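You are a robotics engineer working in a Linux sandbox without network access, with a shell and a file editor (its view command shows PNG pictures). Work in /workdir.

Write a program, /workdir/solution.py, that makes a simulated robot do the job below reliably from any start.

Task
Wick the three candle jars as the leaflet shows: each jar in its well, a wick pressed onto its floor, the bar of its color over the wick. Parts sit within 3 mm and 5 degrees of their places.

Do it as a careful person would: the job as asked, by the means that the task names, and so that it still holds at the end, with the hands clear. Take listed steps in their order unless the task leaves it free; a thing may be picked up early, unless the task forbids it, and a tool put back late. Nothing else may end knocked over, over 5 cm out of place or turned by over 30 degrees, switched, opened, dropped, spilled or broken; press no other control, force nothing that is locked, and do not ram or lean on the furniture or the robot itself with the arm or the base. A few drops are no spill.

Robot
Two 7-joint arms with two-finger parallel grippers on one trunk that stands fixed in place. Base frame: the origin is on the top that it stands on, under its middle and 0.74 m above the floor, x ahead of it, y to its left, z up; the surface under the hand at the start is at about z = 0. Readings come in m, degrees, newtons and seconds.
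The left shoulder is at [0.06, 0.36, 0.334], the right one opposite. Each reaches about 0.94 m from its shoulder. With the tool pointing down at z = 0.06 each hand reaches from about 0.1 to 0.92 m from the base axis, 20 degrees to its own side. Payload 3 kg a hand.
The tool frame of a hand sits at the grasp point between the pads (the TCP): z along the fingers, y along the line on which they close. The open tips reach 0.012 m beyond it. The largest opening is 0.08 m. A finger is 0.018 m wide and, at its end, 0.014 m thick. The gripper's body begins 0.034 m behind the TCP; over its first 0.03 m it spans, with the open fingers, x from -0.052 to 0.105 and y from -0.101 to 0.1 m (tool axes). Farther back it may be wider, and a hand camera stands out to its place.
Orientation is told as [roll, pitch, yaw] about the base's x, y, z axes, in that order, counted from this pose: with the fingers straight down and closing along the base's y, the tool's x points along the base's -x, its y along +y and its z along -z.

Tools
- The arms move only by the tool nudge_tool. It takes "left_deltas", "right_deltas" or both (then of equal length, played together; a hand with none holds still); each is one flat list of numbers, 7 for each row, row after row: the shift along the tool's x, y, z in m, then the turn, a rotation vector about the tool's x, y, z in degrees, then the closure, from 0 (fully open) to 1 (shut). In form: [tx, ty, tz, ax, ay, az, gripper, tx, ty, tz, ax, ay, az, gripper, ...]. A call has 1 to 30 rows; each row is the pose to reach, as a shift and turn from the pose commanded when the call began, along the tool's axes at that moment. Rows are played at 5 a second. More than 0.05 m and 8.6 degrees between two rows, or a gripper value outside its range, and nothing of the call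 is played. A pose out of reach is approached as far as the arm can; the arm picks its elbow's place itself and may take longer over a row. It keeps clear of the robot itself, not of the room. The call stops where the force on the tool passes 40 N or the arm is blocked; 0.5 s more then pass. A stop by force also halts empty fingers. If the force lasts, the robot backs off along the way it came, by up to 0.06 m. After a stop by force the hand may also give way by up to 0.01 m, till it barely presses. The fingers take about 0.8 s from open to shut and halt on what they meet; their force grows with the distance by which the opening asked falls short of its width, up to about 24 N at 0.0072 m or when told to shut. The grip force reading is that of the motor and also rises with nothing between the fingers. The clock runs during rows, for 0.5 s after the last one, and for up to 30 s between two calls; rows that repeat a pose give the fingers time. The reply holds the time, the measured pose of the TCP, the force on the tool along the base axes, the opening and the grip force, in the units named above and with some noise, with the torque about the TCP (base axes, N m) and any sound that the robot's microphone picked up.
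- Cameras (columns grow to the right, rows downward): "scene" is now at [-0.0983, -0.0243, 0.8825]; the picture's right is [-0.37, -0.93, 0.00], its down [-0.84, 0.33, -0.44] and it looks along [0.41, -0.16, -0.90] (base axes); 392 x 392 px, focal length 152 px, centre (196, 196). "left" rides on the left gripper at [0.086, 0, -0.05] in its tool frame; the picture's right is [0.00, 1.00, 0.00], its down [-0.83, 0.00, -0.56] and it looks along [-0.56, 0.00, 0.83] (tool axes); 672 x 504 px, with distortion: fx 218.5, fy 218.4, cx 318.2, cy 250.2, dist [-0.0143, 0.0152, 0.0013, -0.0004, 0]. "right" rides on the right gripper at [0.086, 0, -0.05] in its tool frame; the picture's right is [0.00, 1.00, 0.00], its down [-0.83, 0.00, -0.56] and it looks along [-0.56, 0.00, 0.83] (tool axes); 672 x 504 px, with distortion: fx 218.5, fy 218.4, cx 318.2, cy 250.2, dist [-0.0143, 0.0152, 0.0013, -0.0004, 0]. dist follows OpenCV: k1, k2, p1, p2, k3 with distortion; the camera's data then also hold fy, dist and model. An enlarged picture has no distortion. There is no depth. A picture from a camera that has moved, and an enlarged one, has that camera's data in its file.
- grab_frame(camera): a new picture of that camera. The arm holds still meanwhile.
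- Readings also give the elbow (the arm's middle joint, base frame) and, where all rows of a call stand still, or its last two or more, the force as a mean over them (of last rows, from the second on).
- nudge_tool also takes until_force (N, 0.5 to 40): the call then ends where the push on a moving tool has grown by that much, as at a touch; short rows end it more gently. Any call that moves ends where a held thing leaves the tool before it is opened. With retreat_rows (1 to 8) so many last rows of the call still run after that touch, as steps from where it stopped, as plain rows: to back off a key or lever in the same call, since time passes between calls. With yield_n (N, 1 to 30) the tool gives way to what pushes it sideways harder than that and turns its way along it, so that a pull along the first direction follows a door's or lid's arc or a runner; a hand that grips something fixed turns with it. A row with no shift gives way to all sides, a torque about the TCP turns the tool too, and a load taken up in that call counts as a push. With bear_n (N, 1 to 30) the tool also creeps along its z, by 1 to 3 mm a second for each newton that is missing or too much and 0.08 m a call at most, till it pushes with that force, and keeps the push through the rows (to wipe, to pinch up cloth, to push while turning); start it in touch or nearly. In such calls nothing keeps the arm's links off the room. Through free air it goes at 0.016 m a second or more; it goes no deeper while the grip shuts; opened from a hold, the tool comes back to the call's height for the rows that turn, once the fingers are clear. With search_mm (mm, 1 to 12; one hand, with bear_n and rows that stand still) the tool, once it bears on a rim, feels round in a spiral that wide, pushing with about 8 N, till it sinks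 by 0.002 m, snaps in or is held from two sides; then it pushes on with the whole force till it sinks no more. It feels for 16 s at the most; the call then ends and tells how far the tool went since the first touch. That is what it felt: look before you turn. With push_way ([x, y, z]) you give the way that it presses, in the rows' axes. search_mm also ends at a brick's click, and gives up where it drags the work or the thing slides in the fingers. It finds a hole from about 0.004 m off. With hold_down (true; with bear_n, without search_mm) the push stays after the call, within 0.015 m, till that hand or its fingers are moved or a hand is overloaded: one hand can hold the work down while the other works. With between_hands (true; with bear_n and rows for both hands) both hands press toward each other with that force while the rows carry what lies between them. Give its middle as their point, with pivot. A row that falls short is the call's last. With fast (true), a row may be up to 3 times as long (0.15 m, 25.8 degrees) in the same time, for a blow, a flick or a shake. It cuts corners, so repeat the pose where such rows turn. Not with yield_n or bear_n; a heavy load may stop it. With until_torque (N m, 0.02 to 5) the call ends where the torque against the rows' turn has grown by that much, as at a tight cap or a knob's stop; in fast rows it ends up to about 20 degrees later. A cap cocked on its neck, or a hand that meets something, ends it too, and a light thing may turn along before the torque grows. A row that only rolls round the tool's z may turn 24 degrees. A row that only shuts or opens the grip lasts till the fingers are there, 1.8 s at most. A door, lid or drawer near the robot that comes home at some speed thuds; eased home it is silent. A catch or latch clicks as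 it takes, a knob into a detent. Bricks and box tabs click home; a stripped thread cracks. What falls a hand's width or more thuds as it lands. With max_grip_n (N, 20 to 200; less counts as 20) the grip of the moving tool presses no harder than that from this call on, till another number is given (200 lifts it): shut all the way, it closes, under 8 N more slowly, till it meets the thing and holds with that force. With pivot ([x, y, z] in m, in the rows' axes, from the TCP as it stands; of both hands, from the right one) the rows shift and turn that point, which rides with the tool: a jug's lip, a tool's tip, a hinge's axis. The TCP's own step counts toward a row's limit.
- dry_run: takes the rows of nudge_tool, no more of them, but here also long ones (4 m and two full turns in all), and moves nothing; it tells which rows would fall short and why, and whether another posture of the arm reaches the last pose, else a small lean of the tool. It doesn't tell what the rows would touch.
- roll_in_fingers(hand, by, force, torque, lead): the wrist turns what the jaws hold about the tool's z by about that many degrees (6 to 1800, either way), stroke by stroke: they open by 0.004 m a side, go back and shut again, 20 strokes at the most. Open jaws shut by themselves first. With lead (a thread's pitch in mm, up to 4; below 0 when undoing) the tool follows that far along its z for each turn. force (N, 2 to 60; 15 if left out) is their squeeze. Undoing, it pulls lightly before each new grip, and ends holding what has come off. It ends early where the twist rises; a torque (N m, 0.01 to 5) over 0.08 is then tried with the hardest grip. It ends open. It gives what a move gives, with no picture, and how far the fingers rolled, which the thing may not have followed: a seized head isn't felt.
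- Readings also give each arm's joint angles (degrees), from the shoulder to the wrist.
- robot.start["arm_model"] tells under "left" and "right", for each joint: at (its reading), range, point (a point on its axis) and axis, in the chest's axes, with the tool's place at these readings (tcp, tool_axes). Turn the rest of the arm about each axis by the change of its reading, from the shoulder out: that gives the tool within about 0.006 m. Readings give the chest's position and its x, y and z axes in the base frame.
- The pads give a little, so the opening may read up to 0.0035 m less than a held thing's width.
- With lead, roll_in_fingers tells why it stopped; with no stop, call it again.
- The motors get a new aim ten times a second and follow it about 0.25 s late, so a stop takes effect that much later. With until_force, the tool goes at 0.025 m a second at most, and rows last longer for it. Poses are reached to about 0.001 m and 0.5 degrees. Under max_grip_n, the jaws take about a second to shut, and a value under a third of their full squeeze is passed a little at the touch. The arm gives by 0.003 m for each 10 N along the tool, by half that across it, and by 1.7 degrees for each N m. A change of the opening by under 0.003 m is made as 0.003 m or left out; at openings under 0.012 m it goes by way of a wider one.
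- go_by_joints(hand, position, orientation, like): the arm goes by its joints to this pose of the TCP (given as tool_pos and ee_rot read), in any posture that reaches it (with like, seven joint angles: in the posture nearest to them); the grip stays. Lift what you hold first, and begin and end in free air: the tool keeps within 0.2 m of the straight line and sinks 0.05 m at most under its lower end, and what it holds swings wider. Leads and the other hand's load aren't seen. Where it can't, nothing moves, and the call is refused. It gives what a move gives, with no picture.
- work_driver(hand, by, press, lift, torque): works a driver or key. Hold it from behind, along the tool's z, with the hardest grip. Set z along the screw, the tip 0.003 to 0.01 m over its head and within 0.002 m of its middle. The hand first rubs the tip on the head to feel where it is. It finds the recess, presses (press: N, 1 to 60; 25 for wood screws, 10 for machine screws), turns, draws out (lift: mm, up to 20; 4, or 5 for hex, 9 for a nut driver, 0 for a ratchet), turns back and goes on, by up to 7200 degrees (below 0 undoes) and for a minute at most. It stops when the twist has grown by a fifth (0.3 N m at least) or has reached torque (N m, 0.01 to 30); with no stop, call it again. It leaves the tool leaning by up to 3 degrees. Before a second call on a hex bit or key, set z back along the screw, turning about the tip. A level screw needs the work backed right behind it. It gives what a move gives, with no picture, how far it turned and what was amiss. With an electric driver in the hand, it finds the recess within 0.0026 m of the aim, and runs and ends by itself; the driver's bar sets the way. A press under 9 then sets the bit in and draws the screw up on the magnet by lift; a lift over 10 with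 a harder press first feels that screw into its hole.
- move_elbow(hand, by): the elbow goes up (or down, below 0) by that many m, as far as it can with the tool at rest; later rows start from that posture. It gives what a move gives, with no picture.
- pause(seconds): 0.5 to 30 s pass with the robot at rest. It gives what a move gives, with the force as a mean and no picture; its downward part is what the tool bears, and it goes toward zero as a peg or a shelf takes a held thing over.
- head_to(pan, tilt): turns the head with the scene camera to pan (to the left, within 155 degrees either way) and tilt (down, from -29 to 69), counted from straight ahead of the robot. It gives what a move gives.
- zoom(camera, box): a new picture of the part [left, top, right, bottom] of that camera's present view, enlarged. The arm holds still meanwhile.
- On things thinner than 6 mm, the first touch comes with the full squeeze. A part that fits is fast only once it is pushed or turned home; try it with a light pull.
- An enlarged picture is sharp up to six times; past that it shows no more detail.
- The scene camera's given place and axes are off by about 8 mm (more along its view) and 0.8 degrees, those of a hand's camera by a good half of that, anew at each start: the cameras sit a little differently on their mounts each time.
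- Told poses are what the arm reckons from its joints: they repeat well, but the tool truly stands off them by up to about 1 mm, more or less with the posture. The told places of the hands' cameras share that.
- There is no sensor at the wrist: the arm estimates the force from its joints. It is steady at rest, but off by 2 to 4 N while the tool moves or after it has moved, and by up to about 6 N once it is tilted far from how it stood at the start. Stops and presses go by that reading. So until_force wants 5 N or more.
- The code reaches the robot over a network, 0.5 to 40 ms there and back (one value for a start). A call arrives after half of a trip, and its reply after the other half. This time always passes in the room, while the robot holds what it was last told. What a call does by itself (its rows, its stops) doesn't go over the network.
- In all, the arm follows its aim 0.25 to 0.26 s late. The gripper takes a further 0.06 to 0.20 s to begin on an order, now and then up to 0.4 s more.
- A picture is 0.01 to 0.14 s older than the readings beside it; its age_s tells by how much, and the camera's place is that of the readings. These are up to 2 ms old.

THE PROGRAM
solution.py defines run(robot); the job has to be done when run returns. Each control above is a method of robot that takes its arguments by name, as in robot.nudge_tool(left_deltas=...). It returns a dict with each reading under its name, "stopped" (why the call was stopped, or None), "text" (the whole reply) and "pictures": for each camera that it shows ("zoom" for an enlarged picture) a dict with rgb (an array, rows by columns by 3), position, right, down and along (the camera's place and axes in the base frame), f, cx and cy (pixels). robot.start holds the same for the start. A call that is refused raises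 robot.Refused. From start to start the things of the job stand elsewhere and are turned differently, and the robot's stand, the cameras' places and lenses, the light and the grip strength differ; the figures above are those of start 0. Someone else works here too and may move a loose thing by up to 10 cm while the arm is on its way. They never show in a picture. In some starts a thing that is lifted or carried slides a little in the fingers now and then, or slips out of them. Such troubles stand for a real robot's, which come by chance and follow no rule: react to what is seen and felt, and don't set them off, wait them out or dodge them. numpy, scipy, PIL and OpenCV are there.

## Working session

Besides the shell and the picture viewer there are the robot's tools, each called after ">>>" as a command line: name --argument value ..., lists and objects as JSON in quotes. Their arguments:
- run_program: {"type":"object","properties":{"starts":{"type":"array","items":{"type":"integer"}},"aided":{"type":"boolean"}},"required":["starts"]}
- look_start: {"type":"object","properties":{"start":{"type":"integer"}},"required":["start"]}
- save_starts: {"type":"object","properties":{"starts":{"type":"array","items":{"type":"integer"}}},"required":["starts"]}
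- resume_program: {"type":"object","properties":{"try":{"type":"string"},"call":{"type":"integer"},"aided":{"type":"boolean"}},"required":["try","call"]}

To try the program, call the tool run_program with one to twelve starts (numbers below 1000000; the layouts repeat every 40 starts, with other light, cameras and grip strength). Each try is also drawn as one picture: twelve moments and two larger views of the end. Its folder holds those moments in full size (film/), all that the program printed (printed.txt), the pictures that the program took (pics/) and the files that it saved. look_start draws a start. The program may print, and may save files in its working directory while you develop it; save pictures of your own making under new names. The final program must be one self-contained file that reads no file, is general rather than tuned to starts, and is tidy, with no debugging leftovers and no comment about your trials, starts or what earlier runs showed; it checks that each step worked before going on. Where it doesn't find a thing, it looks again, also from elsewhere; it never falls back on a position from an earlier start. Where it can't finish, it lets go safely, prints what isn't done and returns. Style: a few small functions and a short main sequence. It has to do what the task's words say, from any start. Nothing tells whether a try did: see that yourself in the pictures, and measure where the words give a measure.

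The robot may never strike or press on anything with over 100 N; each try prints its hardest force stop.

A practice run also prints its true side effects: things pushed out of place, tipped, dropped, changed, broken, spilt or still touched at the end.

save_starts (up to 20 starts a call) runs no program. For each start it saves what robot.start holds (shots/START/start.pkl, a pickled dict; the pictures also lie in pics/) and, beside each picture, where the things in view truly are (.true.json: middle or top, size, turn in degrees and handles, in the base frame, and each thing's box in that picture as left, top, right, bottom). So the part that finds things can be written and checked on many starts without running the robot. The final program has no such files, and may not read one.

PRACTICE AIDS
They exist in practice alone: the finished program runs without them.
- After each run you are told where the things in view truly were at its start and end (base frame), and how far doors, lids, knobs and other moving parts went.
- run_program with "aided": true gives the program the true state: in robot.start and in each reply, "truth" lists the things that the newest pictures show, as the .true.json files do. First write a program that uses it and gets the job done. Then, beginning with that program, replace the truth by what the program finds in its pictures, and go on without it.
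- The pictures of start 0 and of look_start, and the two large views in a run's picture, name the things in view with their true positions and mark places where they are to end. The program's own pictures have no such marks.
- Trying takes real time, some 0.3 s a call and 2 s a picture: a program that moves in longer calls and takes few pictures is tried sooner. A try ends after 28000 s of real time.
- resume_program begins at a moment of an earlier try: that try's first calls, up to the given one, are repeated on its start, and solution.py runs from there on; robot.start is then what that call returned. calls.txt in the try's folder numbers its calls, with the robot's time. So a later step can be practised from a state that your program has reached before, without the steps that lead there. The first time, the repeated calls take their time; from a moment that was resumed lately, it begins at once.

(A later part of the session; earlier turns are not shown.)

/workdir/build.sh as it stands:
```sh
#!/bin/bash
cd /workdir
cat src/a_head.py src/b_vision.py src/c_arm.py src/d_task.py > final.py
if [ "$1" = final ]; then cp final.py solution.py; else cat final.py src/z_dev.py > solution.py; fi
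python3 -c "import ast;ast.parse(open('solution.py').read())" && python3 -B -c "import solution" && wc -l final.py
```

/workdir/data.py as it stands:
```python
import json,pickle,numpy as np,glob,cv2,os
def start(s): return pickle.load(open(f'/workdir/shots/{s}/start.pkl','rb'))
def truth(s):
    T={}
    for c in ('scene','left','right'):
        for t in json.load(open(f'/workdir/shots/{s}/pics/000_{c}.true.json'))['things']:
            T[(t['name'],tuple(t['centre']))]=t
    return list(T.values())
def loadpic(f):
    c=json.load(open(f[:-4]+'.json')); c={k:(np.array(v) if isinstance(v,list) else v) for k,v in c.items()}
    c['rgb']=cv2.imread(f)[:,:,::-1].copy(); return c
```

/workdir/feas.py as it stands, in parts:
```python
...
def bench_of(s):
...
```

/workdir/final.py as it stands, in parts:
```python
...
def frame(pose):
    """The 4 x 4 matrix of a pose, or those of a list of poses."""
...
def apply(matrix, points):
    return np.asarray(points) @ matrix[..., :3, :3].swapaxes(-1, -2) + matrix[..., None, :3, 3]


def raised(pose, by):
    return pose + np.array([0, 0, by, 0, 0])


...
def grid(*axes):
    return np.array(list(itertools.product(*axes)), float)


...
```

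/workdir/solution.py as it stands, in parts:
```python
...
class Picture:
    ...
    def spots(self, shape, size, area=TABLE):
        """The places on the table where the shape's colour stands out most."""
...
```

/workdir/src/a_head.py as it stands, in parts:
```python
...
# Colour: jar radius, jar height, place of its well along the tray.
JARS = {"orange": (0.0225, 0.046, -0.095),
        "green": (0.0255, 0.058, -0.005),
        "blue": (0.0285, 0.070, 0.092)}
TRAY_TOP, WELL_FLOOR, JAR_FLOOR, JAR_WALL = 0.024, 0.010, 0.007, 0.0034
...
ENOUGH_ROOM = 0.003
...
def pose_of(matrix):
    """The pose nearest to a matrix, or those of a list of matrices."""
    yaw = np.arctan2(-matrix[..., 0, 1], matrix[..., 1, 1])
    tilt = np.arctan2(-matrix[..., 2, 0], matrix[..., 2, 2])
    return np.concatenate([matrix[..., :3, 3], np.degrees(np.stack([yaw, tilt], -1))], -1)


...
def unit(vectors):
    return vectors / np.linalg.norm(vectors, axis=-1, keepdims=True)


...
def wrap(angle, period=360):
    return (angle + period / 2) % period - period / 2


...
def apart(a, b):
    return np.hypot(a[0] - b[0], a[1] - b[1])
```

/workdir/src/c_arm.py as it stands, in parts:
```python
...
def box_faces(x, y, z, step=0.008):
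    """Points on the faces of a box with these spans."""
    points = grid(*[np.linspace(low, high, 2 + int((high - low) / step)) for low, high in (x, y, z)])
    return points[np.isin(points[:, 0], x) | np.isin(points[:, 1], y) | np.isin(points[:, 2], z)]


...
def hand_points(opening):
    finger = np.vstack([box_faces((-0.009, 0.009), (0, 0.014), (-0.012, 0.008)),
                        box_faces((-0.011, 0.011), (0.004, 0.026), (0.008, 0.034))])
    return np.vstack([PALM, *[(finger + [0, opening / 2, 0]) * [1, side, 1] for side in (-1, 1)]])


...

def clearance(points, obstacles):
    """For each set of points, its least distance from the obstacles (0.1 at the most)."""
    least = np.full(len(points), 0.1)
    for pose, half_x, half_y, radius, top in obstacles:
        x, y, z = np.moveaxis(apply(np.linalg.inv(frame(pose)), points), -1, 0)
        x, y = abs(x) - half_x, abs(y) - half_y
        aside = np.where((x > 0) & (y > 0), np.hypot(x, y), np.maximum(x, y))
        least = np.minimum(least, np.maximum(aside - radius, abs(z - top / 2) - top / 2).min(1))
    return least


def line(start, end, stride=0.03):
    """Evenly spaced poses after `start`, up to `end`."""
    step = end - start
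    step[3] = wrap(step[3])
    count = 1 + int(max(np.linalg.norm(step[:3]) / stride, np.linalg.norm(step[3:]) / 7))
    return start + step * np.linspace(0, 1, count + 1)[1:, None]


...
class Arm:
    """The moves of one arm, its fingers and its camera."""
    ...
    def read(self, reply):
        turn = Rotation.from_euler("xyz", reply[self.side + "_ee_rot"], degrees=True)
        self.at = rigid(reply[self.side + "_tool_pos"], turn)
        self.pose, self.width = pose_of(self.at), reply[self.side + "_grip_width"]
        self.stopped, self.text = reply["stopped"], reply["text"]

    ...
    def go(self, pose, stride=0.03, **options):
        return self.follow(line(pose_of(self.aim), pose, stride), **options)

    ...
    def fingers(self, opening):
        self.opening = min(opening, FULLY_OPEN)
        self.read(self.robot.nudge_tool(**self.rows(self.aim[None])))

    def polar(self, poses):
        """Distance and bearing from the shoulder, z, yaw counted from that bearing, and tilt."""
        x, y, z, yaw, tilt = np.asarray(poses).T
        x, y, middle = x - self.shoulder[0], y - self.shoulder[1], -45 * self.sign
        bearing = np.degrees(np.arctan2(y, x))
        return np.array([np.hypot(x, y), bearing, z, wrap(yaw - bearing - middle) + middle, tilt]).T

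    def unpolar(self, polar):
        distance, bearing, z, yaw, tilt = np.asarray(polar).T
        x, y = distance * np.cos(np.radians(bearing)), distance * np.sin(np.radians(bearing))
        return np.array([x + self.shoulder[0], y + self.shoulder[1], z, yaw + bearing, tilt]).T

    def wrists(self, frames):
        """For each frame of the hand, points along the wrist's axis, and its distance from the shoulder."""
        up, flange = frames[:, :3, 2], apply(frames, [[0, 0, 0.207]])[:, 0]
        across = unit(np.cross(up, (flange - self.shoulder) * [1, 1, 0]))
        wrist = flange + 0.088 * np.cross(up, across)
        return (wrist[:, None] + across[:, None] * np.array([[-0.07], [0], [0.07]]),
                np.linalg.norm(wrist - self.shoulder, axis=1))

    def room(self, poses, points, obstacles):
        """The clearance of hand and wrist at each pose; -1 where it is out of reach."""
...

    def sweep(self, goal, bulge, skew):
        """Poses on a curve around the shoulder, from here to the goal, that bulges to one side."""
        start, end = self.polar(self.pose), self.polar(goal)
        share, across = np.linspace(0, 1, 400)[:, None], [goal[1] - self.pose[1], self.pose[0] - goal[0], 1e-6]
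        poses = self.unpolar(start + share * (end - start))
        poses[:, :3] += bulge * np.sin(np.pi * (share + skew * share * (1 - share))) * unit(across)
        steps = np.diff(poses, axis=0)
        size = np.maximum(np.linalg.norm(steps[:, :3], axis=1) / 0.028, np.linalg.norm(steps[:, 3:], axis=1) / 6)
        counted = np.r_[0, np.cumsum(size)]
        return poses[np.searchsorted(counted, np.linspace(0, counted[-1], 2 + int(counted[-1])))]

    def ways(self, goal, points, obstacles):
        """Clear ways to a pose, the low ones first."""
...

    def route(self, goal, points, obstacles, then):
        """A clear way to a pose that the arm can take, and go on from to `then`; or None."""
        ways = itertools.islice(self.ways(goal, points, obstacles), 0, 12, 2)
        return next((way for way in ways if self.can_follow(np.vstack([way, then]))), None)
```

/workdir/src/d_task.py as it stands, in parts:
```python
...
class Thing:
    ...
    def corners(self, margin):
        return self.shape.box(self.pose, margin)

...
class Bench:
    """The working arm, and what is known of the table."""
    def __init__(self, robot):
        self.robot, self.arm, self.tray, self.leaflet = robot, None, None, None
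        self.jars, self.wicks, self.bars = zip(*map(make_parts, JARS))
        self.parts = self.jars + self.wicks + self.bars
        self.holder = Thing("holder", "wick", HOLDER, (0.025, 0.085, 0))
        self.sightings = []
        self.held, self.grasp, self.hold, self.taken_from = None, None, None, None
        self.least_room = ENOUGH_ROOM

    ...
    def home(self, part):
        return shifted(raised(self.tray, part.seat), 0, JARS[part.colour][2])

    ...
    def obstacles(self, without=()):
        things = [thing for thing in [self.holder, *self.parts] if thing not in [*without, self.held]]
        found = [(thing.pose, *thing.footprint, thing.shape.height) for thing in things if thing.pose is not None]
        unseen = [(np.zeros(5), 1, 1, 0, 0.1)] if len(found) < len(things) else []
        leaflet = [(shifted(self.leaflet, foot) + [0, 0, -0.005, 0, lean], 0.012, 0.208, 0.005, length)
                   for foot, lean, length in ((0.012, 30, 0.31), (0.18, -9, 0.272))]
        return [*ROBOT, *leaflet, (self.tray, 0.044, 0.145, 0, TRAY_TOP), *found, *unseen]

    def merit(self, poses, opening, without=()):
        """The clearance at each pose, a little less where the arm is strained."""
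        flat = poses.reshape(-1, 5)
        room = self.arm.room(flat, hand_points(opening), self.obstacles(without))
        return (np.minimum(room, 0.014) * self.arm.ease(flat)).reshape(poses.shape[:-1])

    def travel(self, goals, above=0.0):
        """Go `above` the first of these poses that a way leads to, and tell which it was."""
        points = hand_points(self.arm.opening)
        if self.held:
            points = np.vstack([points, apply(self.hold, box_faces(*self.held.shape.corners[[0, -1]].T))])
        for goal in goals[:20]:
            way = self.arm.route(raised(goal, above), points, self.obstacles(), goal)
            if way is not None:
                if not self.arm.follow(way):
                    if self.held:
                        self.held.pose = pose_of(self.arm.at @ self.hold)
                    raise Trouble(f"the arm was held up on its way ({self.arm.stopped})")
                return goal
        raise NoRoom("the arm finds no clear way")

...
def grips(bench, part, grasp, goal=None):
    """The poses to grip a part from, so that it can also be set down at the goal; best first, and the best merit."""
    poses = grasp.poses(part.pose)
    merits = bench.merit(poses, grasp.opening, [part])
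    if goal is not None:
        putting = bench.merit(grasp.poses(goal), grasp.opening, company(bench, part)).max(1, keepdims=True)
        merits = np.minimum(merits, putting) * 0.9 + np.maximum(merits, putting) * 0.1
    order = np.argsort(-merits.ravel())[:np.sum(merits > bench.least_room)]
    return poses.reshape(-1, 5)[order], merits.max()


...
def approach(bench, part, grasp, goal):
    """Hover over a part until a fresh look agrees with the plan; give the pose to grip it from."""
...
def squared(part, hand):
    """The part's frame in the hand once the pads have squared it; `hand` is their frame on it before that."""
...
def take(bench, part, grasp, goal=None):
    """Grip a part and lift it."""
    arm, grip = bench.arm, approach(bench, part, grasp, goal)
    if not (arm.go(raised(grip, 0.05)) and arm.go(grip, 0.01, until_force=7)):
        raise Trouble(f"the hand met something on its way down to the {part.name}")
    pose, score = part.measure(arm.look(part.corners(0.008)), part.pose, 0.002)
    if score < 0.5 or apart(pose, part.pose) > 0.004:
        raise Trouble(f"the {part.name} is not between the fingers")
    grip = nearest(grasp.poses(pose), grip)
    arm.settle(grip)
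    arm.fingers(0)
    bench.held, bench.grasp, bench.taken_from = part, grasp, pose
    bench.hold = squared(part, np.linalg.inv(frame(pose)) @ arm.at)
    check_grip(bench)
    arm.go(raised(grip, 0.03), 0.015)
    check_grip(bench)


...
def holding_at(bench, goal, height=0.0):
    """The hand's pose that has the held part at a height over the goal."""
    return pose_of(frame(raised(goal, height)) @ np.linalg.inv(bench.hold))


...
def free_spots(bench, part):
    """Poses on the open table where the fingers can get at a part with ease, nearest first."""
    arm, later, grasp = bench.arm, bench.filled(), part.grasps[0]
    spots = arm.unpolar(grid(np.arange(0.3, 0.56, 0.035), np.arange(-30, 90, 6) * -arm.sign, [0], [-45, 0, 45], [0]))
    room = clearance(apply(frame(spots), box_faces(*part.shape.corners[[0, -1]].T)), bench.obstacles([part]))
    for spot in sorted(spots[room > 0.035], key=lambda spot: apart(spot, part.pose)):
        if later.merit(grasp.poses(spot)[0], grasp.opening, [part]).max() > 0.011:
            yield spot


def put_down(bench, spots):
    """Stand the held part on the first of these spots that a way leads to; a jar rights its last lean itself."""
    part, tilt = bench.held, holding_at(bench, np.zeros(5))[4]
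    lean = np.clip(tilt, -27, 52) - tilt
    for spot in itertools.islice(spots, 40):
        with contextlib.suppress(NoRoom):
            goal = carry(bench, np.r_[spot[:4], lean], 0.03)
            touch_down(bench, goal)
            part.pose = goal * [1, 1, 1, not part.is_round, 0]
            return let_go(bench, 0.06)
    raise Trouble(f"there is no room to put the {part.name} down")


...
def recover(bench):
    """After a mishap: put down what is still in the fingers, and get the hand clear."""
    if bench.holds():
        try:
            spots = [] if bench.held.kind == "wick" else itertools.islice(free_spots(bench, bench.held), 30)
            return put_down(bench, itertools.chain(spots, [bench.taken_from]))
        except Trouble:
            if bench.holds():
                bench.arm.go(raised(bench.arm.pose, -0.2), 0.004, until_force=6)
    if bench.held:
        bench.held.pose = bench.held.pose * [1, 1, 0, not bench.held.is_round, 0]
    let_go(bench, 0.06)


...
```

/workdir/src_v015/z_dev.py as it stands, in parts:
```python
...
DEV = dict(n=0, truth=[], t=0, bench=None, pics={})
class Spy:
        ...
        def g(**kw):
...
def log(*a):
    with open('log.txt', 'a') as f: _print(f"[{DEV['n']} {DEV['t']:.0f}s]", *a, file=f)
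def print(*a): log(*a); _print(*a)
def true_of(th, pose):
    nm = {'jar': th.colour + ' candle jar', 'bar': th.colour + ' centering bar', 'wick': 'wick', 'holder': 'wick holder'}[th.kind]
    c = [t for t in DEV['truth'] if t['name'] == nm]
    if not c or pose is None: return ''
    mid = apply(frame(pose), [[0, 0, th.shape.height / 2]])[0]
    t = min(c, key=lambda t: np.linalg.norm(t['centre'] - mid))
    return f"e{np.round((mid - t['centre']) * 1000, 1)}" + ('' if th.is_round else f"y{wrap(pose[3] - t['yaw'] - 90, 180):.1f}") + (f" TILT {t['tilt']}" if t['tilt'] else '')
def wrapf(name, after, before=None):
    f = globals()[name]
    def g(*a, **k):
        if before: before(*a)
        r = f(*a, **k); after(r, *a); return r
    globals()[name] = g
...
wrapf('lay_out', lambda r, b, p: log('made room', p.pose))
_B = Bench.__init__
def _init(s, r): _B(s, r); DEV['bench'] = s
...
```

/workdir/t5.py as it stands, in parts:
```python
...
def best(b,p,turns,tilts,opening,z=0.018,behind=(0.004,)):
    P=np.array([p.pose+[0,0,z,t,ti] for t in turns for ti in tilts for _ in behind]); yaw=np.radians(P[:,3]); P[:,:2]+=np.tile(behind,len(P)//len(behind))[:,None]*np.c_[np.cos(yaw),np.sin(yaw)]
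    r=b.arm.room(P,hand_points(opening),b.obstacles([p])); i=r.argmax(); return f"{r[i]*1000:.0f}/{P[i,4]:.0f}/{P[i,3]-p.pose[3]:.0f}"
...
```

View /workdir/v.png

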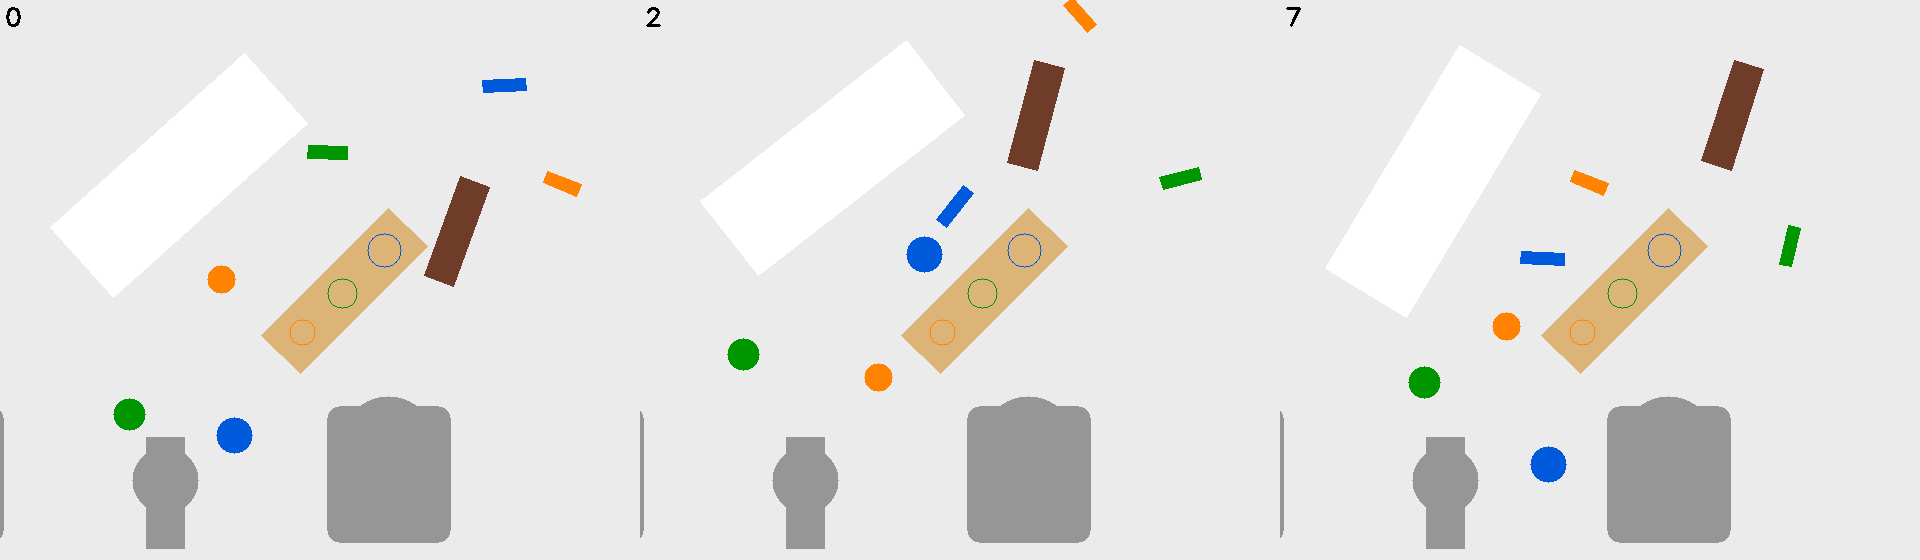

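```bash
cd /workdir && cat > t28.py <<'E'
from feas import *
H=[]; order=[int(c) for c in sys.argv[1]]
for s in range(40):
    b=bench_of(s); o=''; t0=time.time()
    for _ in range(3):
        waiting=[b.jars[k] for k in order if not b.jars[k].done]
        res=[grips(b,p,p.grasps[0],b.home(p)) for p in waiting]; i=np.argmax(np.minimum([r[1] for r in res],.007)); p=waiting[i]
        grip=res[i][0][0]; g=p.grasps[0]; b.held=p; b.grasp=g; b.hold=squared(p,np.linalg.inv(frame(p.pose))@frame(grip)); b.arm.pose=raised(grip,.03); b.arm.opening=0
        goals=b.home(p)+grid([0],[0],[0],range(0,360,15),[0]); hands=np.array([holding_at(b,q) for q in goals]); m=b.merit(hands,g.opening,[p])
        pts=np.vstack([hand_points(.05), apply(b.hold, box_faces(*p.shape.corners[[0,-1]].T))])
        for n,k in enumerate(np.argsort(-m)[:6]):
            w=next(b.arm.ways(raised(hands[k],p.entry+.012),pts,b.obstacles()),None)
            if w is not None: break
        h=w[:,2].max()-g.height if w is not None else np.nan; H.append(h)
        if not h<.05 or n or res[i][1]<.007: o+=f' {p.colour[0]}{h*1000:.0f} goal{n} m{res[i][1]*1000:.0f}'
        p.pose=b.home(p); p.done=True; b.held=None
    if o: print(order,s,o,'%.1fs'%(time.time()-t0))
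E
(python3 t28.py 102 > a.txt & python3 t28.py 120 > b.txt; wait); cat a.txt b.txt; rm a.txt b.txt
```

```text
[1, 0, 2] 7  bnan goal5 m11 72.8s
[1, 0, 2] 8  g55 goal0 m14 3.4s
[1, 0, 2] 16  g55 goal0 m14 3.6s
[1, 0, 2] 22  g105 goal0 m14 3.9s
[1, 0, 2] 35  o36 goal0 m7 2.0s
[1, 2, 0] 0  b55 goal0 m11 3.6s
[1, 2, 0] 7  bnan goal5 m11 70.0s
[1, 2, 0] 8  g55 goal0 m14 b55 goal0 m14 4.6s
[1, 2, 0] 9  b55 goal0 m14 3.9s
[1, 2, 0] 16  g55 goal0 m14 3.5s
[1, 2, 0] 22  g105 goal0 m14 4.0s
[1, 2, 0] 24  b55 goal0 m13 3.8s
[1, 2, 0] 27  b55 goal0 m14 3.2s
[1, 2, 0] 28  b55 goal0 m14 3.2s
[1, 2, 0] 29  b80 goal0 m11 3.8s
[1, 2, 0] 32  b80 goal0 m13 5.4s
[1, 2, 0] 33  b55 goal0 m13 3.7s
[1, 2, 0] 35  o36 goal0 m7 2.2s
```

```bash
cd /workdir && grep -h "grip blue jar" runs/013_start7/printed.txt runs/014_start7/printed.txt | cut -c1-200; cat > t29.py <<'E'
from feas import *
b=bench_of(7)
for p in b.jars[:2]: p.pose=b.home(p); p.done=True
p=b.jars[2]; G=grips(b,p,p.grasps[0],b.home(p))[0]; print(b.arm.polar(G[:8]))
grip=G[0]; g=p.grasps[0]; b.held=p; b.grasp=g; b.hold=squared(p,np.linalg.inv(frame(p.pose))@frame(grip)); b.arm.pose=raised(grip,.03); b.arm.opening=0
goals=b.home(p)+grid([0],[0],[0],range(0,360,15),[0]); hands=np.array([holding_at(b,q) for q in goals]); m=b.merit(hands,g.opening,[p])
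pts=np.vstack([hand_points(.05), apply(b.hold, box_faces(*p.shape.corners[[0,-1]].T))])
goal=raised(hands[m.argmax()],.026)
for bulge in (0,.07,-.07):
  for rise in (0,.1,.2):
    w=b.arm.sweep(goal,bulge,0); w[:,2]+=rise; print(bulge,rise,(b.arm.room(w,pts,b.obstacles())*1000).round().astype(int), (b.arm.wrists(frame(w))[1]*1000).round().astype(int)[:10])
E
python3 t29.py
```

```text
[81 95s] grip blue jar [ 0.0245 -0.1662  0.06   15.     48.    ] polar [  0.1971 100.3789   0.06   -85.3789  48.    ] merit 0.010385861759245395
[88 102s] grip blue jar [ 0.025  -0.1664  0.06   15.     48.    ] polar [  0.1967 100.2346   0.06   -85.2346  48.    ] merit 0.010388538126604065
[[  0.197 100.227   0.06   62.773  30.   ]
 [  0.197 100.227   0.06  -87.227  48.   ]
 [  0.197 100.227   0.06  -27.227  21.   ]
 [  0.197 100.227   0.06   77.773  48.   ]
 [  0.197 100.227   0.06   62.773  39.   ]
 [  0.197 100.227   0.06  -87.227  39.   ]
 [  0.197 100.227   0.06  -27.227  30.   ]
 [  0.197 100.227   0.06   62.773  48.   ]]
0 0 [ 17   6  -7  -7 -27 -20 -20 -19   7  31  20   9   9   9   4  -3  -7 -11 -12 -10  -5 -14 -16 -16 -14 -10   0  12  12] [183 190 196 203 210 216 222 228 235 241]
0 0.1 [ 15   4   1 -13 -20 -20 -14  -7  21  37  40  40  40  40  40  40  40  40  40  40  40  40  40  40  40  40  40  40  40] [192 199 205 212 219 225 231 238 244 251]
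0 0.2 [ 17   5   5 -21 -20 -10  -4   6  35  40  40  40  40  40  40  40  40  40  40  40  40  40  40  40  40  40  40  40  40] [245 251 256 262 268 273 279 285 290 296]
0.07 0 [ 17  12   6  10  -5 -19  -5   6  15  18   9   9   9   9  -1 -18 -19 -19 -19  -9 -24 -22 -23 -24 -20  -9   3  12  12] [183 186 187 188 188 188 187 186 186 186]
0.07 0.1 [ 15  11   9  10 -13  -7   5  14  20  34  35  35  36  39  40  40  40  40  40  40  40  40  40  40  40  40  40  40  40] [192 195 197 198 199 199 199 199 199 200]
0.07 0.2 [ 17  11  15   1 -12   1  12  21  28  36  35  35  36  39  40  40  40  40  40  40  40  40  40  40  40  40  40  40  40] [245 248 250 252 253 254 254 254 254 255]
-0.07 0 [ 17  -1 -13 -24 -21 -26 -23  -1  -6   0  13  31  35  30  27  24  22  19  19  20  20  15  11  11   9   6   6  12  12] [183 195 206 219 233 246 259 272 285 297]
-0.07 0.1 [ 15  -4  -3 -23 -22 -21 -10   4   3  11  26  40  40  40  40  40  40  40  40  40  40  40  40  40  40  40  40  40  40] [192 203 214 226 240 253 266 279 293 304]
-0.07 0.2 [ 17   0 -10 -20 -23 -21   2  11  13  23  39  40  40  40  40  40  40  40  40  40  40  40  40  40  40  40  40  40  40] [245 253 263 273 285 296 308 319 331 342]
```

```bash
cd /workdir && python3 - <<'E'
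def rep(a,b):
    global s
    assert s.count(a)==1,(s.count(a),a); s=s.replace(a,b)
p='src/a_head.py'; s=open(p).read()
rep('''JARS = {"orange": (0.0225, 0.046, -0.095),
        "green": (0.0255, 0.058, -0.005),
''','''JARS = {"green": (0.0255, 0.058, -0.005),
        "orange": (0.0225, 0.046, -0.095),
''')
open(p,'w').write(s)
p='src/c_arm.py'; s=open(p).read()
a=s.index("    def sweep("); b=s.index("    def route(")
s=s[:a]+'''    def sweep(self, goal, rise, bulge, skew, lag):
        """Poses on a curve around the shoulder, from here to the goal, with one of the DETOURS."""
        start, end = self.polar(self.pose), self.polar(goal)
        share, across = np.linspace(0, 1, 400)[:, None], [goal[1] - self.pose[1], self.pose[0] - goal[0], 1e-6]
        poses = self.unpolar(start + share * (end - start))
        poses[:, :3] += bulge * np.sin(np.pi * (share + skew * share * (1 - share))) * unit(across)
        poses[:, 2] = np.maximum(poses[:, 2], min(start[2], end[2]) + rise)
        turned = np.clip(share * (1 + abs(lag)) - max(lag, 0), 0, 1)
        poses[:, 3:] = poses[0, 3:] + turned * (poses[-1, 3:] - poses[0, 3:])
        steps = np.diff(poses, axis=0)
        size = np.maximum(np.linalg.norm(steps[:, :3], axis=1) / 0.028, np.linalg.norm(steps[:, 3:], axis=1) / 6)
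        counted = np.r_[0, np.cumsum(size)]
        way = poses[np.searchsorted(counted, np.linspace(0, counted[-1], 2 + int(counted[-1])))]
        return np.vstack([line(self.pose, way[0]), way[1:], line(way[-1], goal)])

    def ways(self, goal, points, obstacles):
        """Clear ways to a pose, the low and plain ones first."""
        at_ends = self.room(np.array([self.pose, goal]), points, obstacles).min() - 0.003
        for wanted in np.unique(np.clip(at_ends, -0.5, [0.015, ENOUGH_ROOM]))[::-1]:
            for detour in DETOURS[np.argsort(abs(DETOURS) @ [1, 0.12, 0.001, 0.02])]:
                way = self.sweep(goal, *detour)
                if all(self.room(way, some, obstacles).min() > wanted for some in (points[::11], points)):
                    yield way

'''+s[b:]
rep('''

def clearance(''','''
# How a way may leave the plain one: its rise, its bulge to one side, the skew of that, the lag of its turn.
DETOURS = np.vstack([grid([0, 0.008], [0, 0.04, -0.04, 0.08, -0.08, 0.12, -0.12], [0, -0.8, 0.8], [0]),
                     grid([0.025, 0.05, 0.075, 0.1, 0.13, 0.17, 0.22, 0.3], [0, 0.07, -0.07], [0], [0, 0.6, -0.6])])
DETOURS = DETOURS[(DETOURS[:, 1] != 0) | (DETOURS[:, 2] == 0)]


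def clearance(''')
open(p,'w').write(s)
p='src/d_task.py'; s=open(p).read()
rep("        self.sightings = []\n","        self.sightings, self.grips_tried = [], []\n")
rep('''    order = np.argsort(-merits.ravel())[:np.sum(merits > bench.least_room)]
    return poses.reshape(-1, 5)[order], merits.max()
''','''    best = poses.reshape(-1, 5)[np.argsort(-merits.ravel())[:np.sum(merits > bench.least_room)]]
    tries = [sum(apart(pose, old) < 0.008 and abs(wrap(pose[3] - old[3])) < 20 for old in bench.grips_tried)
             for pose in best]
    return best[np.argsort(tries, kind="stable")], merits.max()
''')
rep('''    arm, grip = bench.arm, approach(bench, part, grasp, goal)
''','''    arm, grip = bench.arm, approach(bench, part, grasp, goal)
    bench.grips_tried.append(grip)
''')
rep("goals[:20]","goals[:14]")
rep("for spot in itertools.islice(spots, 40):","for spot in spots:")
rep('''    for spot in sorted(spots[room > 0.035], key=lambda spot: apart(spot, part.pose)):
        if later.merit(grasp.poses(spot)[0], grasp.opening, [part]).max() > 0.011:
            yield spot
''','''    spots = sorted(spots[room > 0.035], key=lambda spot: apart(spot, part.pose))
    easy = (spot for spot in spots if later.merit(grasp.poses(spot)[0], grasp.opening, [part]).max() > 0.011)
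    return itertools.islice(easy, 0, 25, 4)
''')
rep("itertools.islice(free_spots(bench, bench.held), 30)","free_spots(bench, bench.held)")
open(p,'w').write(s)
p='src/z_dev.py'; s=open(p).read()
s=s.replace("_B = Bench.__init__",'''wrapf('examine', lambda r, b, p: log('examined', p.name, p.pose, true_of(p, p.pose)))
DROP = {}
_follow = Arm.follow
def follow(s, poses, **o):
    b = DEV['bench']; import sys
    if b.held and b.held.name in DROP and sys._getframe(1).f_code.co_name == 'travel' and sys._getframe(3).f_code.co_name == 'set_part':
        back, up = DROP.pop(b.held.name)
        d = np.array([apart(q, poses[-1]) for q in poses]); k = max(1, int(np.argmax(d < back + 0.03)))
        at = poses[k] + (poses[-1] - poses[k]) * [1, 1, 0, 0, 0] * max(0, 1 - back / max(d[k], 1e-3)); at[2] += up
        _follow(s, poses[:k]); _follow(s, line(pose_of(s.aim), at, 0.02)); s.opening = 0.08; _follow(s, [at, at, at]); s.go(raised(at, 0.08)); s.fingers(0)
        log('DROPPED', b.held.name, at); s.pose = at; s.stopped = 'dropped'; b.hold = frame([0, 0, -0.08, 0, 0]) @ b.hold; s.pose = pose_of(s.at); return False
    return _follow(s, poses, **o)
Arm.follow = follow
_set_all = set_all
def set_all(b, parts):
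    if parts is b.jars or not ONLY_JARS: _set_all(b, parts)
ONLY_JARS = False
_B = Bench.__init__''')
open(p,'w').write(s)
E
sed -i 's/order=\[int(c) for c in sys.argv\[1\]\]/order=[0,1,2]/' t28.py; ./build.sh; python3 t28.py
cat >> solution.py <<'E'
ONLY_JARS = True
DROP.update({'green jar': (0.022, 0.0), 'orange jar': (0.05, 0.02), 'blue jar': (0.06, 0.04)})
E
```

```text
1110 final.py
[0, 1, 2] 7  b330 goal0 m11 4.4s
[0, 1, 2] 8  g55 goal0 m14 2.7s
[0, 1, 2] 16  g55 goal0 m14 2.2s
[0, 1, 2] 22  g105 goal0 m14 2.1s
[0, 1, 2] 35  o36 goal0 m7 2.1s
```

```bash
cd /workdir && python3 - <<'E'
def rep(a,b):
    global s
    assert s.count(a)==1,(s.count(a),a); s=s.replace(a,b)
p='src/c_arm.py'; s=open(p).read()
rep('''        for wanted in np.unique(np.clip(at_ends, -0.5, [0.015, ENOUGH_ROOM]))[::-1]:
            for detour in DETOURS[np.argsort(abs(DETOURS) @ [1, 0.12, 0.001, 0.02])]:
                way = self.sweep(goal, *detour)
                if all(self.room(way, some, obstacles).min() > wanted for some in (points[::11], points)):
                    yield way
''','''        choices = itertools.product(np.unique(np.clip(at_ends, -0.5, [0.015, 0.008, ENOUGH_ROOM])), DETOURS)
        for wanted, detour in sorted(choices, key=lambda c: abs(c[1]) @ [1, 0.12, 0.001, 0.02] - 18 * c[0]):
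            way = self.sweep(goal, *detour)
            if all(self.room(way, some, obstacles).min() > wanted for some in (points[::11], points)):
                yield way
''')
rep('''        """Clear ways to a pose, the low and plain ones first."""''','''        """Clear ways to a pose; the low, plain and roomy ones first."""''')
open(p,'w').write(s)
E
./build.sh; python3 t28.py
cat >> solution.py <<'E'
ONLY_JARS = True
DROP.update({'green jar': (0.022, 0.0), 'orange jar': (0.05, 0.02), 'blue jar': (0.06, 0.04)})
E
```

```text
1110 final.py
[0, 1, 2] 7  b250 goal0 m11 7.1s
[0, 1, 2] 8  g55 goal0 m14 2.6s
[0, 1, 2] 16  g55 goal0 m14 2.3s
[0, 1, 2] 22  g105 goal0 m14 3.1s
[0, 1, 2] 35  o36 goal0 m7 2.2s
```

>>> run_program --starts '[44,52,7,45]' --aided true

```text
start 44: the program ran to its end; ended at 231 s after 187 calls; force stops 0; side effects: none; picture: runs/016_start44/film.png
truly, at the start (base frame, m): orange candle jar middle [0.333, -0.169, 0.023], turned 60.0 degrees; orange centering bar middle [0.655, -0.487, 0.008], turned -135.0 degrees; green candle jar middle [0.132, -0.06, 0.029], turned -6.0 degrees; green centering bar middle [0.274, -0.414, 0.008], turned -133.0 degrees; blue candle jar middle [0.38, -0.26, 0.035], turned -29.0 degrees; blue centering bar middle [0.597, -0.555, 0.008], turned 69.0 degrees; wick middle [0.543, -0.34, 0.052], turned -62.0 degrees; wick middle [0.569, -0.388, 0.052], turned -62.0 degrees; wick middle [0.595, -0.437, 0.052], turned -62.0 degrees; leaflet middle [0.552, -0.02, 0.133], turned -29.0 degrees; wick holder middle [0.569, -0.388, 0.007], turned -62.0 degrees
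truly, at the end (base frame, m): orange candle jar middle [0.307, -0.127, 0.023], turned 135.0 degrees; orange centering bar middle [0.655, -0.487, 0.008], turned -135.0 degrees; green candle jar middle [0.302, -0.284, 0.039], turned 4.0 degrees; green centering bar middle [0.274, -0.414, 0.008], turned -133.0 degrees; blue candle jar middle [0.371, -0.353, 0.045], turned 24.0 degrees; blue centering bar middle [0.597, -0.555, 0.008], turned 69.0 degrees; wick middle [0.543, -0.34, 0.052], turned -62.0 degrees; wick middle [0.569, -0.388, 0.052], turned -62.0 degrees; wick middle [0.595, -0.437, 0.052], turned -62.0 degrees; leaflet middle [0.552, -0.02, 0.133], turned -29.0 degrees; wick holder middle [0.569, -0.388, 0.007], turned -62.0 degrees
Trying again: the arm was held up on its way (dropped).
Trying again: the arm was held up on its way (dropped).
Trying again: the arm was held up on its way (dropped).
All three jars are wicked.

start 52: the program ran to its end; ended at 739 s after 534 calls; force stops 0; side effects: none; picture: runs/016_start52/film.png
truly, at the start (base frame, m): orange candle jar middle [0.513, 0.329, 0.023], turned -156.0 degrees; orange centering bar middle [0.312, 0.064, 0.008], turned 29.0 degrees; green candle jar middle [0.415, 0.253, 0.029], turned -46.0 degrees; green centering bar middle [0.047, 0.174, 0.008], turned 147.0 degrees; blue candle jar middle [0.403, 0.443, 0.035], turned -74.0 degrees; blue centering bar middle [0.373, 0.179, 0.008], turned -26.0 degrees; leaflet middle [0.598, 0.102, 0.133], turned -147.0 degrees
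truly, at the end (base frame, m): orange candle jar middle [0.436, 0.399, 0.023], turned 135.0 degrees; orange centering bar middle [0.312, 0.064, 0.008], turned 29.0 degrees; green candle jar middle [0.281, 0.264, 0.039], turned -74.0 degrees; green centering bar middle [0.047, 0.174, 0.008], turned 147.0 degrees; blue candle jar middle [0.403, 0.443, 0.035], turned -74.0 degrees; blue centering bar middle [0.373, 0.179, 0.008], turned -26.0 degrees; wick middle [0.226, 0.026, 0.052], turned -145.0 degrees; wick middle [0.181, -0.005, 0.052], turned -145.0 degrees; wick middle [0.136, -0.036, 0.052], turned -145.0 degrees; leaflet middle [0.598, 0.102, 0.133], turned -147.0 degrees
Trying again: the arm was held up on its way (dropped).
Trying again: the arm was held up on its way (dropped).
Trying again: the blue jar does not keep its place.
Trying again: the blue jar does not keep its place.
Trying again: the blue jar does not keep its place.
Trying again: the blue jar does not keep its place.
Trying again: the blue jar does not keep its place.
Trying again: the blue jar does not keep its place.
Trying again: the blue jar does not keep its place.
Trying again: the blue jar does not keep its place.
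Trying again: the blue jar does not keep its place.
Trying again: the blue jar does not keep its place.
Trying again: the blue jar does not keep its place.
Trying again: the blue jar does not keep its place.
Trying again: the blue jar does not keep its place.
Stopped: too many mishaps. Not done: orange jar, blue jar, green wick, orange wick, blue wick, green bar, orange bar, blue bar

start 7: the program ran to its end; ended at 1150 s after 685 calls; force stops 0; side effects: none; picture: runs/016_start7/film.png
truly, at the start (base frame, m): orange candle jar middle [0.248, -0.099, 0.023], turned -118.0 degrees; orange centering bar middle [0.48, -0.232, 0.008], turned -112.0 degrees; green candle jar middle [0.158, 0.034, 0.029], turned -87.0 degrees; green centering bar middle [0.378, -0.555, 0.008], turned 167.0 degrees; blue candle jar middle [0.025, -0.166, 0.035], turned -77.0 degrees; blue centering bar middle [0.358, -0.157, 0.008], turned 88.0 degrees; wick middle [0.537, -0.446, 0.052], turned -18.0 degrees; wick middle [0.589, -0.463, 0.052], turned -18.0 degrees; wick middle [0.642, -0.48, 0.052], turned -18.0 degrees; leaflet middle [0.493, 0.038, 0.133], turned -31.0 degrees; wick holder middle [0.589, -0.463, 0.007], turned -18.0 degrees
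truly, at the end (base frame, m): orange candle jar middle [0.316, -0.139, 0.023], turned -45.0 degrees; orange centering bar middle [0.48, -0.232, 0.008], turned -112.0 degrees; green candle jar middle [0.302, -0.285, 0.039], turned -145.0 degrees; green centering bar middle [0.378, -0.555, 0.008], turned 167.0 degrees; blue candle jar middle [0.524, -0.39, 0.028], turned 85.0 degrees; blue centering bar middle [0.358, -0.157, 0.008], turned 88.0 degrees; wick middle [0.537, -0.446, 0.052], turned -18.0 degrees; wick middle [0.589, -0.463, 0.052], turned -18.0 degrees; wick middle [0.642, -0.48, 0.052], turned -18.0 degrees; wick holder middle [0.589, -0.463, 0.007], turned -18.0 degrees; leaflet middle [0.493, 0.038, 0.133], turned -31.0 degrees
Trying again: the arm was held up on its way (dropped).
Trying again: the arm was held up on its way (dropped).
Trying again: the arm was held up on its way (dropped).
Trying again: the blue jar does not keep its place.
Trying again: the blue jar does not keep its place.
Trying again: the blue jar does not keep its place.
Trying again: the blue jar does not keep its place.
Trying again: the blue jar does not keep its place.
Trying again: the blue jar does not keep its place.
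Trying again: the blue jar does not keep its place.
Trying again: the blue jar does not keep its place.
Trying again: the blue jar does not keep its place.
Stopped: too many mishaps. Not done: orange jar, blue jar, green wick, orange wick, blue wick, green bar, orange bar, blue bar

start 45: the program ran to its end; ended at 364 s after 277 calls; force stops 0; side effects: none; picture: runs/016_start45/film.png
truly, at the start (base frame, m): orange candle jar middle [0.293, -0.169, 0.023], turned -9.0 degrees; orange centering bar middle [0.367, -0.452, 0.008], turned -86.0 degrees; green candle jar middle [0.16, 0.022, 0.029], turned -85.0 degrees; green centering bar middle [0.574, -0.366, 0.008], turned 19.0 degrees; blue candle jar middle [0.393, -0.244, 0.035], turned 109.0 degrees; blue centering bar middle [0.512, -0.29, 0.008], turned -76.0 degrees; wick middle [0.433, -0.338, 0.052], turned -45.0 degrees; wick middle [0.472, -0.377, 0.052], turned -45.0 degrees; wick middle [0.511, -0.416, 0.052], turned -45.0 degrees; leaflet middle [0.465, 0.024, 0.133], turned -36.0 degrees; wick holder middle [0.472, -0.377, 0.007], turned -45.0 degrees
truly, at the end (base frame, m): orange candle jar middle [0.168, -0.15, 0.033], turned -24.0 degrees; orange centering bar middle [0.367, -0.452, 0.008], turned -86.0 degrees; green candle jar middle [0.232, -0.214, 0.039], turned -98.0 degrees; green centering bar middle [0.574, -0.366, 0.008], turned 19.0 degrees; blue candle jar middle [0.407, -0.208, 0.029], turned 135.0 degrees; blue centering bar middle [0.512, -0.29, 0.008], turned -76.0 degrees; wick middle [0.433, -0.338, 0.052], turned -45.0 degrees; wick middle [0.472, -0.377, 0.052], turned -45.0 degrees; wick middle [0.511, -0.416, 0.052], turned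 -45.0 degrees; leaflet middle [0.465, 0.024, 0.133], turned -36.0 degrees; wick holder middle [0.472, -0.377, 0.007], turned -45.0 degrees
Trying again: the arm was held up on its way (dropped).
Trying again: the green jar does not keep its place.
Trying again: the green jar does not keep its place.
Trying again: the green jar does not keep its place.
Trying again: the arm was held up on its way (dropped).
Trying again: the arm was held up on its way (dropped).
Stopped: too many mishaps. Not done: blue jar, green wick, orange wick, blue wick, green bar, orange bar, blue bar
```

```bash
cd /workdir && cat > lg.sh <<'E'
#!/bin/bash
# lg.sh RUN from to
grep -v "dry\|hold slide\|calib\|force on the tool" runs/$1/log.txt | sed 's/survey \(\[[^]]*\]\).*/survey \1 &/; s/survey \(\[[^]]*\]\) survey \[[^]]*\]/survey \1/; s/ e\[[^]]*\]\(y[-0-9.]*\)\? |/,/g' | cut -c1-${4:-190} | sed -n "${2:-1},${3:-60}p"
E
chmod +x lg.sh; ./lg.sh 016_start44 5 50; echo; ./lg.sh 016_start52 14 42
```

```text
[37 52s] survey [ 0.1296 -0.0581  0.1085] green jar e[-0.2 -0.1 -0.5]
[37 52s] grip green jar [ 0.1318 -0.0601  0.048  15.     21.    ] polar [  0.3084  76.528    0.048  -61.528   21.    ] merit 0.01275211745869717
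[44 61s] taken green jar [ 0.1314 -0.0607  0.0296 15.2    -0.    ] score 0.79 e[-0.6 -0.7 29.1] w 0.0508 hold [  0.0175   0.      -0.0452  -0.     -20.9   ]
[50 68s] DROPPED green jar [  0.2881  -0.2674   0.0861 -20.6122  20.9   ]
[50 68s] Trying again: the arm was held up on its way (dropped).
[55 73s] survey [ 0.3632 -0.2051  0.2194] wick holder, green wick, orange wick, blue wick, orange jar, blue jar, green bar, orange bar, blue bar, green jar e[-2.5 -3.1 -5.7]
[64 84s] examined green jar [ 0.2889 -0.2657  0.0244 -0.      0.    ] e[-0.1  1.3 -0.1]
[67 95s] survey [ 0.2887 -0.2664  0.1324] green jar, green bar e[-0.5 -0.6 -0.5]y0.1
[67 95s] grip green jar [ 0.289  -0.2675  0.0724 15.     21.    ] polar [ 0.247  21.9856  0.0724 -6.9856 21.    ] merit 0.013201469605884862
[73 104s] taken green jar [ 0.2874 -0.2675  0.0547 15.0642  0.1999] score 0.80 e[-1.5 -0.4 30.2] w 0.0499 hold [  0.0168   0.      -0.0451  -0.     -20.8001]
[82 114s] seated, off mm [0.1 0.2 0.3]
[85 116s] HOME green jar off mm [0.1 0.7 0.  0. ] score 0.89 e[-0.3 -0.3 -0.5]
[88 119s] survey [ 0.3329 -0.1693  0.0957] orange jar, blue jar e[ 0.3 -0.9 -0.5]
[88 119s] grip orange jar [ 0.3328 -0.1697  0.036  60.     30.    ] polar [ 0.3326 34.8985  0.036  25.1015 30.    ] merit 0.013912340241544677
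[96 129s] taken orange jar [ 0.3325 -0.1694  0.0304 59.8    -0.    ] score 0.89 e[-0.5 -0.4 29.9] w 0.0447 hold [  0.0178   0.      -0.0309  -0.     -29.9   ]
[102 135s] DROPPED orange jar [ 0.2579 -0.1757  0.0889 59.9624 29.9   ]
[102 135s] Trying again: the arm was held up on its way (dropped).
[105 137s] HOME orange jar off mm [ 0.2 -0.2  0.   0. ] score 0.62 e[-68.9 -94.7   9.5] TILT 90
[108 141s] survey [ 0.381  -0.2616  0.1197] blue jar, green bar e[-0.2 -0.3 -0.5]y0.1
[108 141s] grip blue jar [ 0.3799 -0.2605  0.06   15.     30.    ] polar [ 0.335  17.2694  0.06   -2.2694 30.    ] merit 0.013999279038267006
[114 149s] taken blue jar [ 0.3791 -0.261   0.0301 15.      0.    ] score 0.89 e[-0.9 -1.  29.6] w 0.0568 hold [  0.0298   0.      -0.0519  -0.     -30.0002]
[120 154s] DROPPED blue jar [ 0.3783 -0.294   0.1314 11.3463 30.0002]
[120 154s] Trying again: the arm was held up on its way (dropped).
[125 158s] survey [ 0.4508 -0.2791  0.2193] wick holder, green wick, orange wick, blue wick, green bar, orange bar, blue bar, blue jar e[1.2 0.8 0.7] TILT 90
[134 169s] examined blue jar [ 0.437  -0.296   0.0282 28.2415 89.4766] e[-0.6  0.3 -0.5] TILT 90
[134 169s] attempt open blue jar 0.001
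[134 169s] attempt open blue jar -0.001
[140 169s] attempt open blue jar -0.003
[149 185s] survey [ 0.4894 -0.2675  0.0879] wick holder, orange wick, blue wick, blue jar e[-0.5 -0.2 -0.5] TILT 90 | green bar e[-0.2 -0.7 -0.5]y0.7
[149 185s] grip blue jar [ 0.49   -0.2681  0.0287 28.2415 47.4766] polar [ 0.4397 12.0577  0.0287 16.1838 47.4766] merit -0.000823697392585198
[158 195s] taken blue jar [ 0.4364 -0.297   0.059  28.2528 89.3767] score 0.70 e[-1.2 -0.7 30.4] TILT 90 w 0.0568 hold [-0.0406  0.     -0.044  -0.     41.9765]
[163 203s] put down
[163 203s] made room [ 0.4561 -0.2758  0.      0.      0.    ]
[163 203s] attempt open blue jar -0.003
[166 208s] survey [ 0.4554 -0.2753  0.1207] blue wick, blue jar, green bar, blue bar e[ 0.1 -0.7 -0.5]y0.1
[166 208s] grip blue jar [ 0.4496 -0.2756  0.06    0.     30.    ] polar [  0.3986  12.2225   0.06   -12.2225  30.    ] merit 0.013979116749128197
[172 216s] taken blue jar [ 0.4484 -0.2755  0.0306 -0.05   -0.1   ] score 0.83 e[-1.6  0.5 30.1] w 0.0568 hold [  0.0295   0.      -0.0517  -0.     -30.1   ]
[182 226s] seated, off mm [ 0.2 -0.1  0.7]
[185 228s] HOME blue jar off mm [ 0.6 -0.1  0.   0. ] score 0.94 e[ 0.  -0.5 -0.5]
[187 231s] All three jars are wicked.
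[187 231s] end real 435 s, cpu 61 s

[67 88s] grip green jar [  0.3028   0.2623   0.0717 -15.      30.    ] polar [  0.2618 -21.9228   0.0717   6.9228  30.    ] merit 0.013993293599801742
[73 96s] taken green jar [  0.3023   0.2623   0.0532 -14.95     0.1   ] score 0.84 e[ 0.3  1.3 28.7] w 0.0507 hold [  0.0239   0.      -0.0418  -0.     -29.9003]
[82 106s] seated, off mm [0.  0.1 0.9]
[85 108s] HOME green jar off mm [0.2 0.3 0.  0. ] score 0.91 e[-0.   1.1 -0.5]
[88 112s] survey [0.514  0.33   0.0953] orange jar, blue jar, blue bar e[ 0.   1.  -0.5]y0.7
[88 112s] grip orange jar [ 0.5132  0.3295  0.036   0.     30.    ] polar [ 0.4543 -3.8552  0.036   3.8552 30.    ] merit 0.013997919508927963
[95 121s] taken orange jar [0.5122 0.3299 0.0296 0.0495 0.    ] score 0.90 e[-0.8  0.9 29.1] w 0.0445 hold [  0.0182   0.      -0.0315  -0.     -30.1003]
[101 127s] DROPPED orange jar [ 0.3885  0.352   0.0897  8.6992 30.1003]
[101 127s] Trying again: the arm was held up on its way (dropped).
[104 130s] NOT HOME orange jar off mm [1.2 0.3 0.  0. ] score 0.57 e[-86.8 -53.3  -0.5] TILT 90
[107 132s] survey [0.4634 0.3393 0.2194] wick holder  | green wick, orange wick, blue jar, orange bar, blue bar, orange jar e[-0.1  0.7  0.3] TILT 90
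[116 142s] examined orange jar [ 0.4206  0.3836  0.0225 45.4897 90.093 ] e[ 0.4  0.7 -0.5] TILT 90
[119 151s] survey [0.4026 0.4442 0.1199] blue bar e[ 0.4  0.4 -0.5]y0.4
[122 156s] survey [0.5131 0.4708 0.2204] orange jar e[-0.2  0.3 -0.5] TILT 90 | blue jar, orange bar, blue bar e[ 0.2  1.2 -0.5]y0.6
[125 160s] survey [0.4031 0.4438 0.1204] blue bar e[ 0.6  0.3 -0.5]y0.6
[128 164s] survey [0.5126 0.4711 0.2203] orange jar e[-0.2  0.2 -0.5] TILT 90 | blue jar, orange bar, blue bar e[ 0.3  1.1 -0.5]y0.5
[131 168s] survey [0.4036 0.4436 0.1201] blue bar e[ 0.4  0.6 -0.5]y0.3
[134 172s] survey [0.5131 0.4703 0.2205] orange jar e[-0.4  0.6 -0.5] TILT 90 | blue jar, orange bar, blue bar e[ 0.4  0.9 -0.5]y0.6
[134 172s] Trying again: the blue jar does not keep its place.
[139 177s] survey [0.5132 0.4704 0.2202] orange jar e[-0.9  0.9 -0.5] TILT 90 | orange bar, blue bar, blue jar e[-5.6 -4.  -2.2]
[148 187s] examined blue jar [ 0.4026  0.4435 -0.      0.      0.    ] e[-0.4  0.5 -0.5]
[151 196s] survey [0.4024 0.4429 0.1206] blue bar e[ 0.6  0.7 -0.5]y0.2
[154 201s] survey [0.5138 0.471  0.22  ] orange jar e[-1.1  0.9 -0.5] TILT 90 | blue jar, orange bar, blue bar e[ 0.4  0.9 -0.5]y0.7
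[157 204s] survey [0.4034 0.4435 0.12  ] blue bar e[ 0.3  0.5 -0.5]y0.5
[160 208s] survey [0.5136 0.4705 0.2196] orange jar e[-0.3  0.7 -0.5] TILT 90 | blue jar, orange bar, blue bar e[ 0.8  0.9 -0.5]y0.6
[163 212s] survey [0.4025 0.4438 0.1198] blue bar e[ 0.5  0.3 -0.5]y0.3
[166 217s] survey [0.5134 0.471  0.2206] orange jar e[-0.5  0.9 -0.5] TILT 90 | blue jar, orange bar, blue bar e[ 0.4  1.3 -0.5]y0.4
[166 217s] Trying again: the blue jar does not keep its place.
[171 222s] survey [0.5136 0.4712 0.2201] orange jar e[-0.7  0.9 -0.5] TILT 90 | orange bar, blue bar, blue jar e[-4.8 -3.5  0.3]
```

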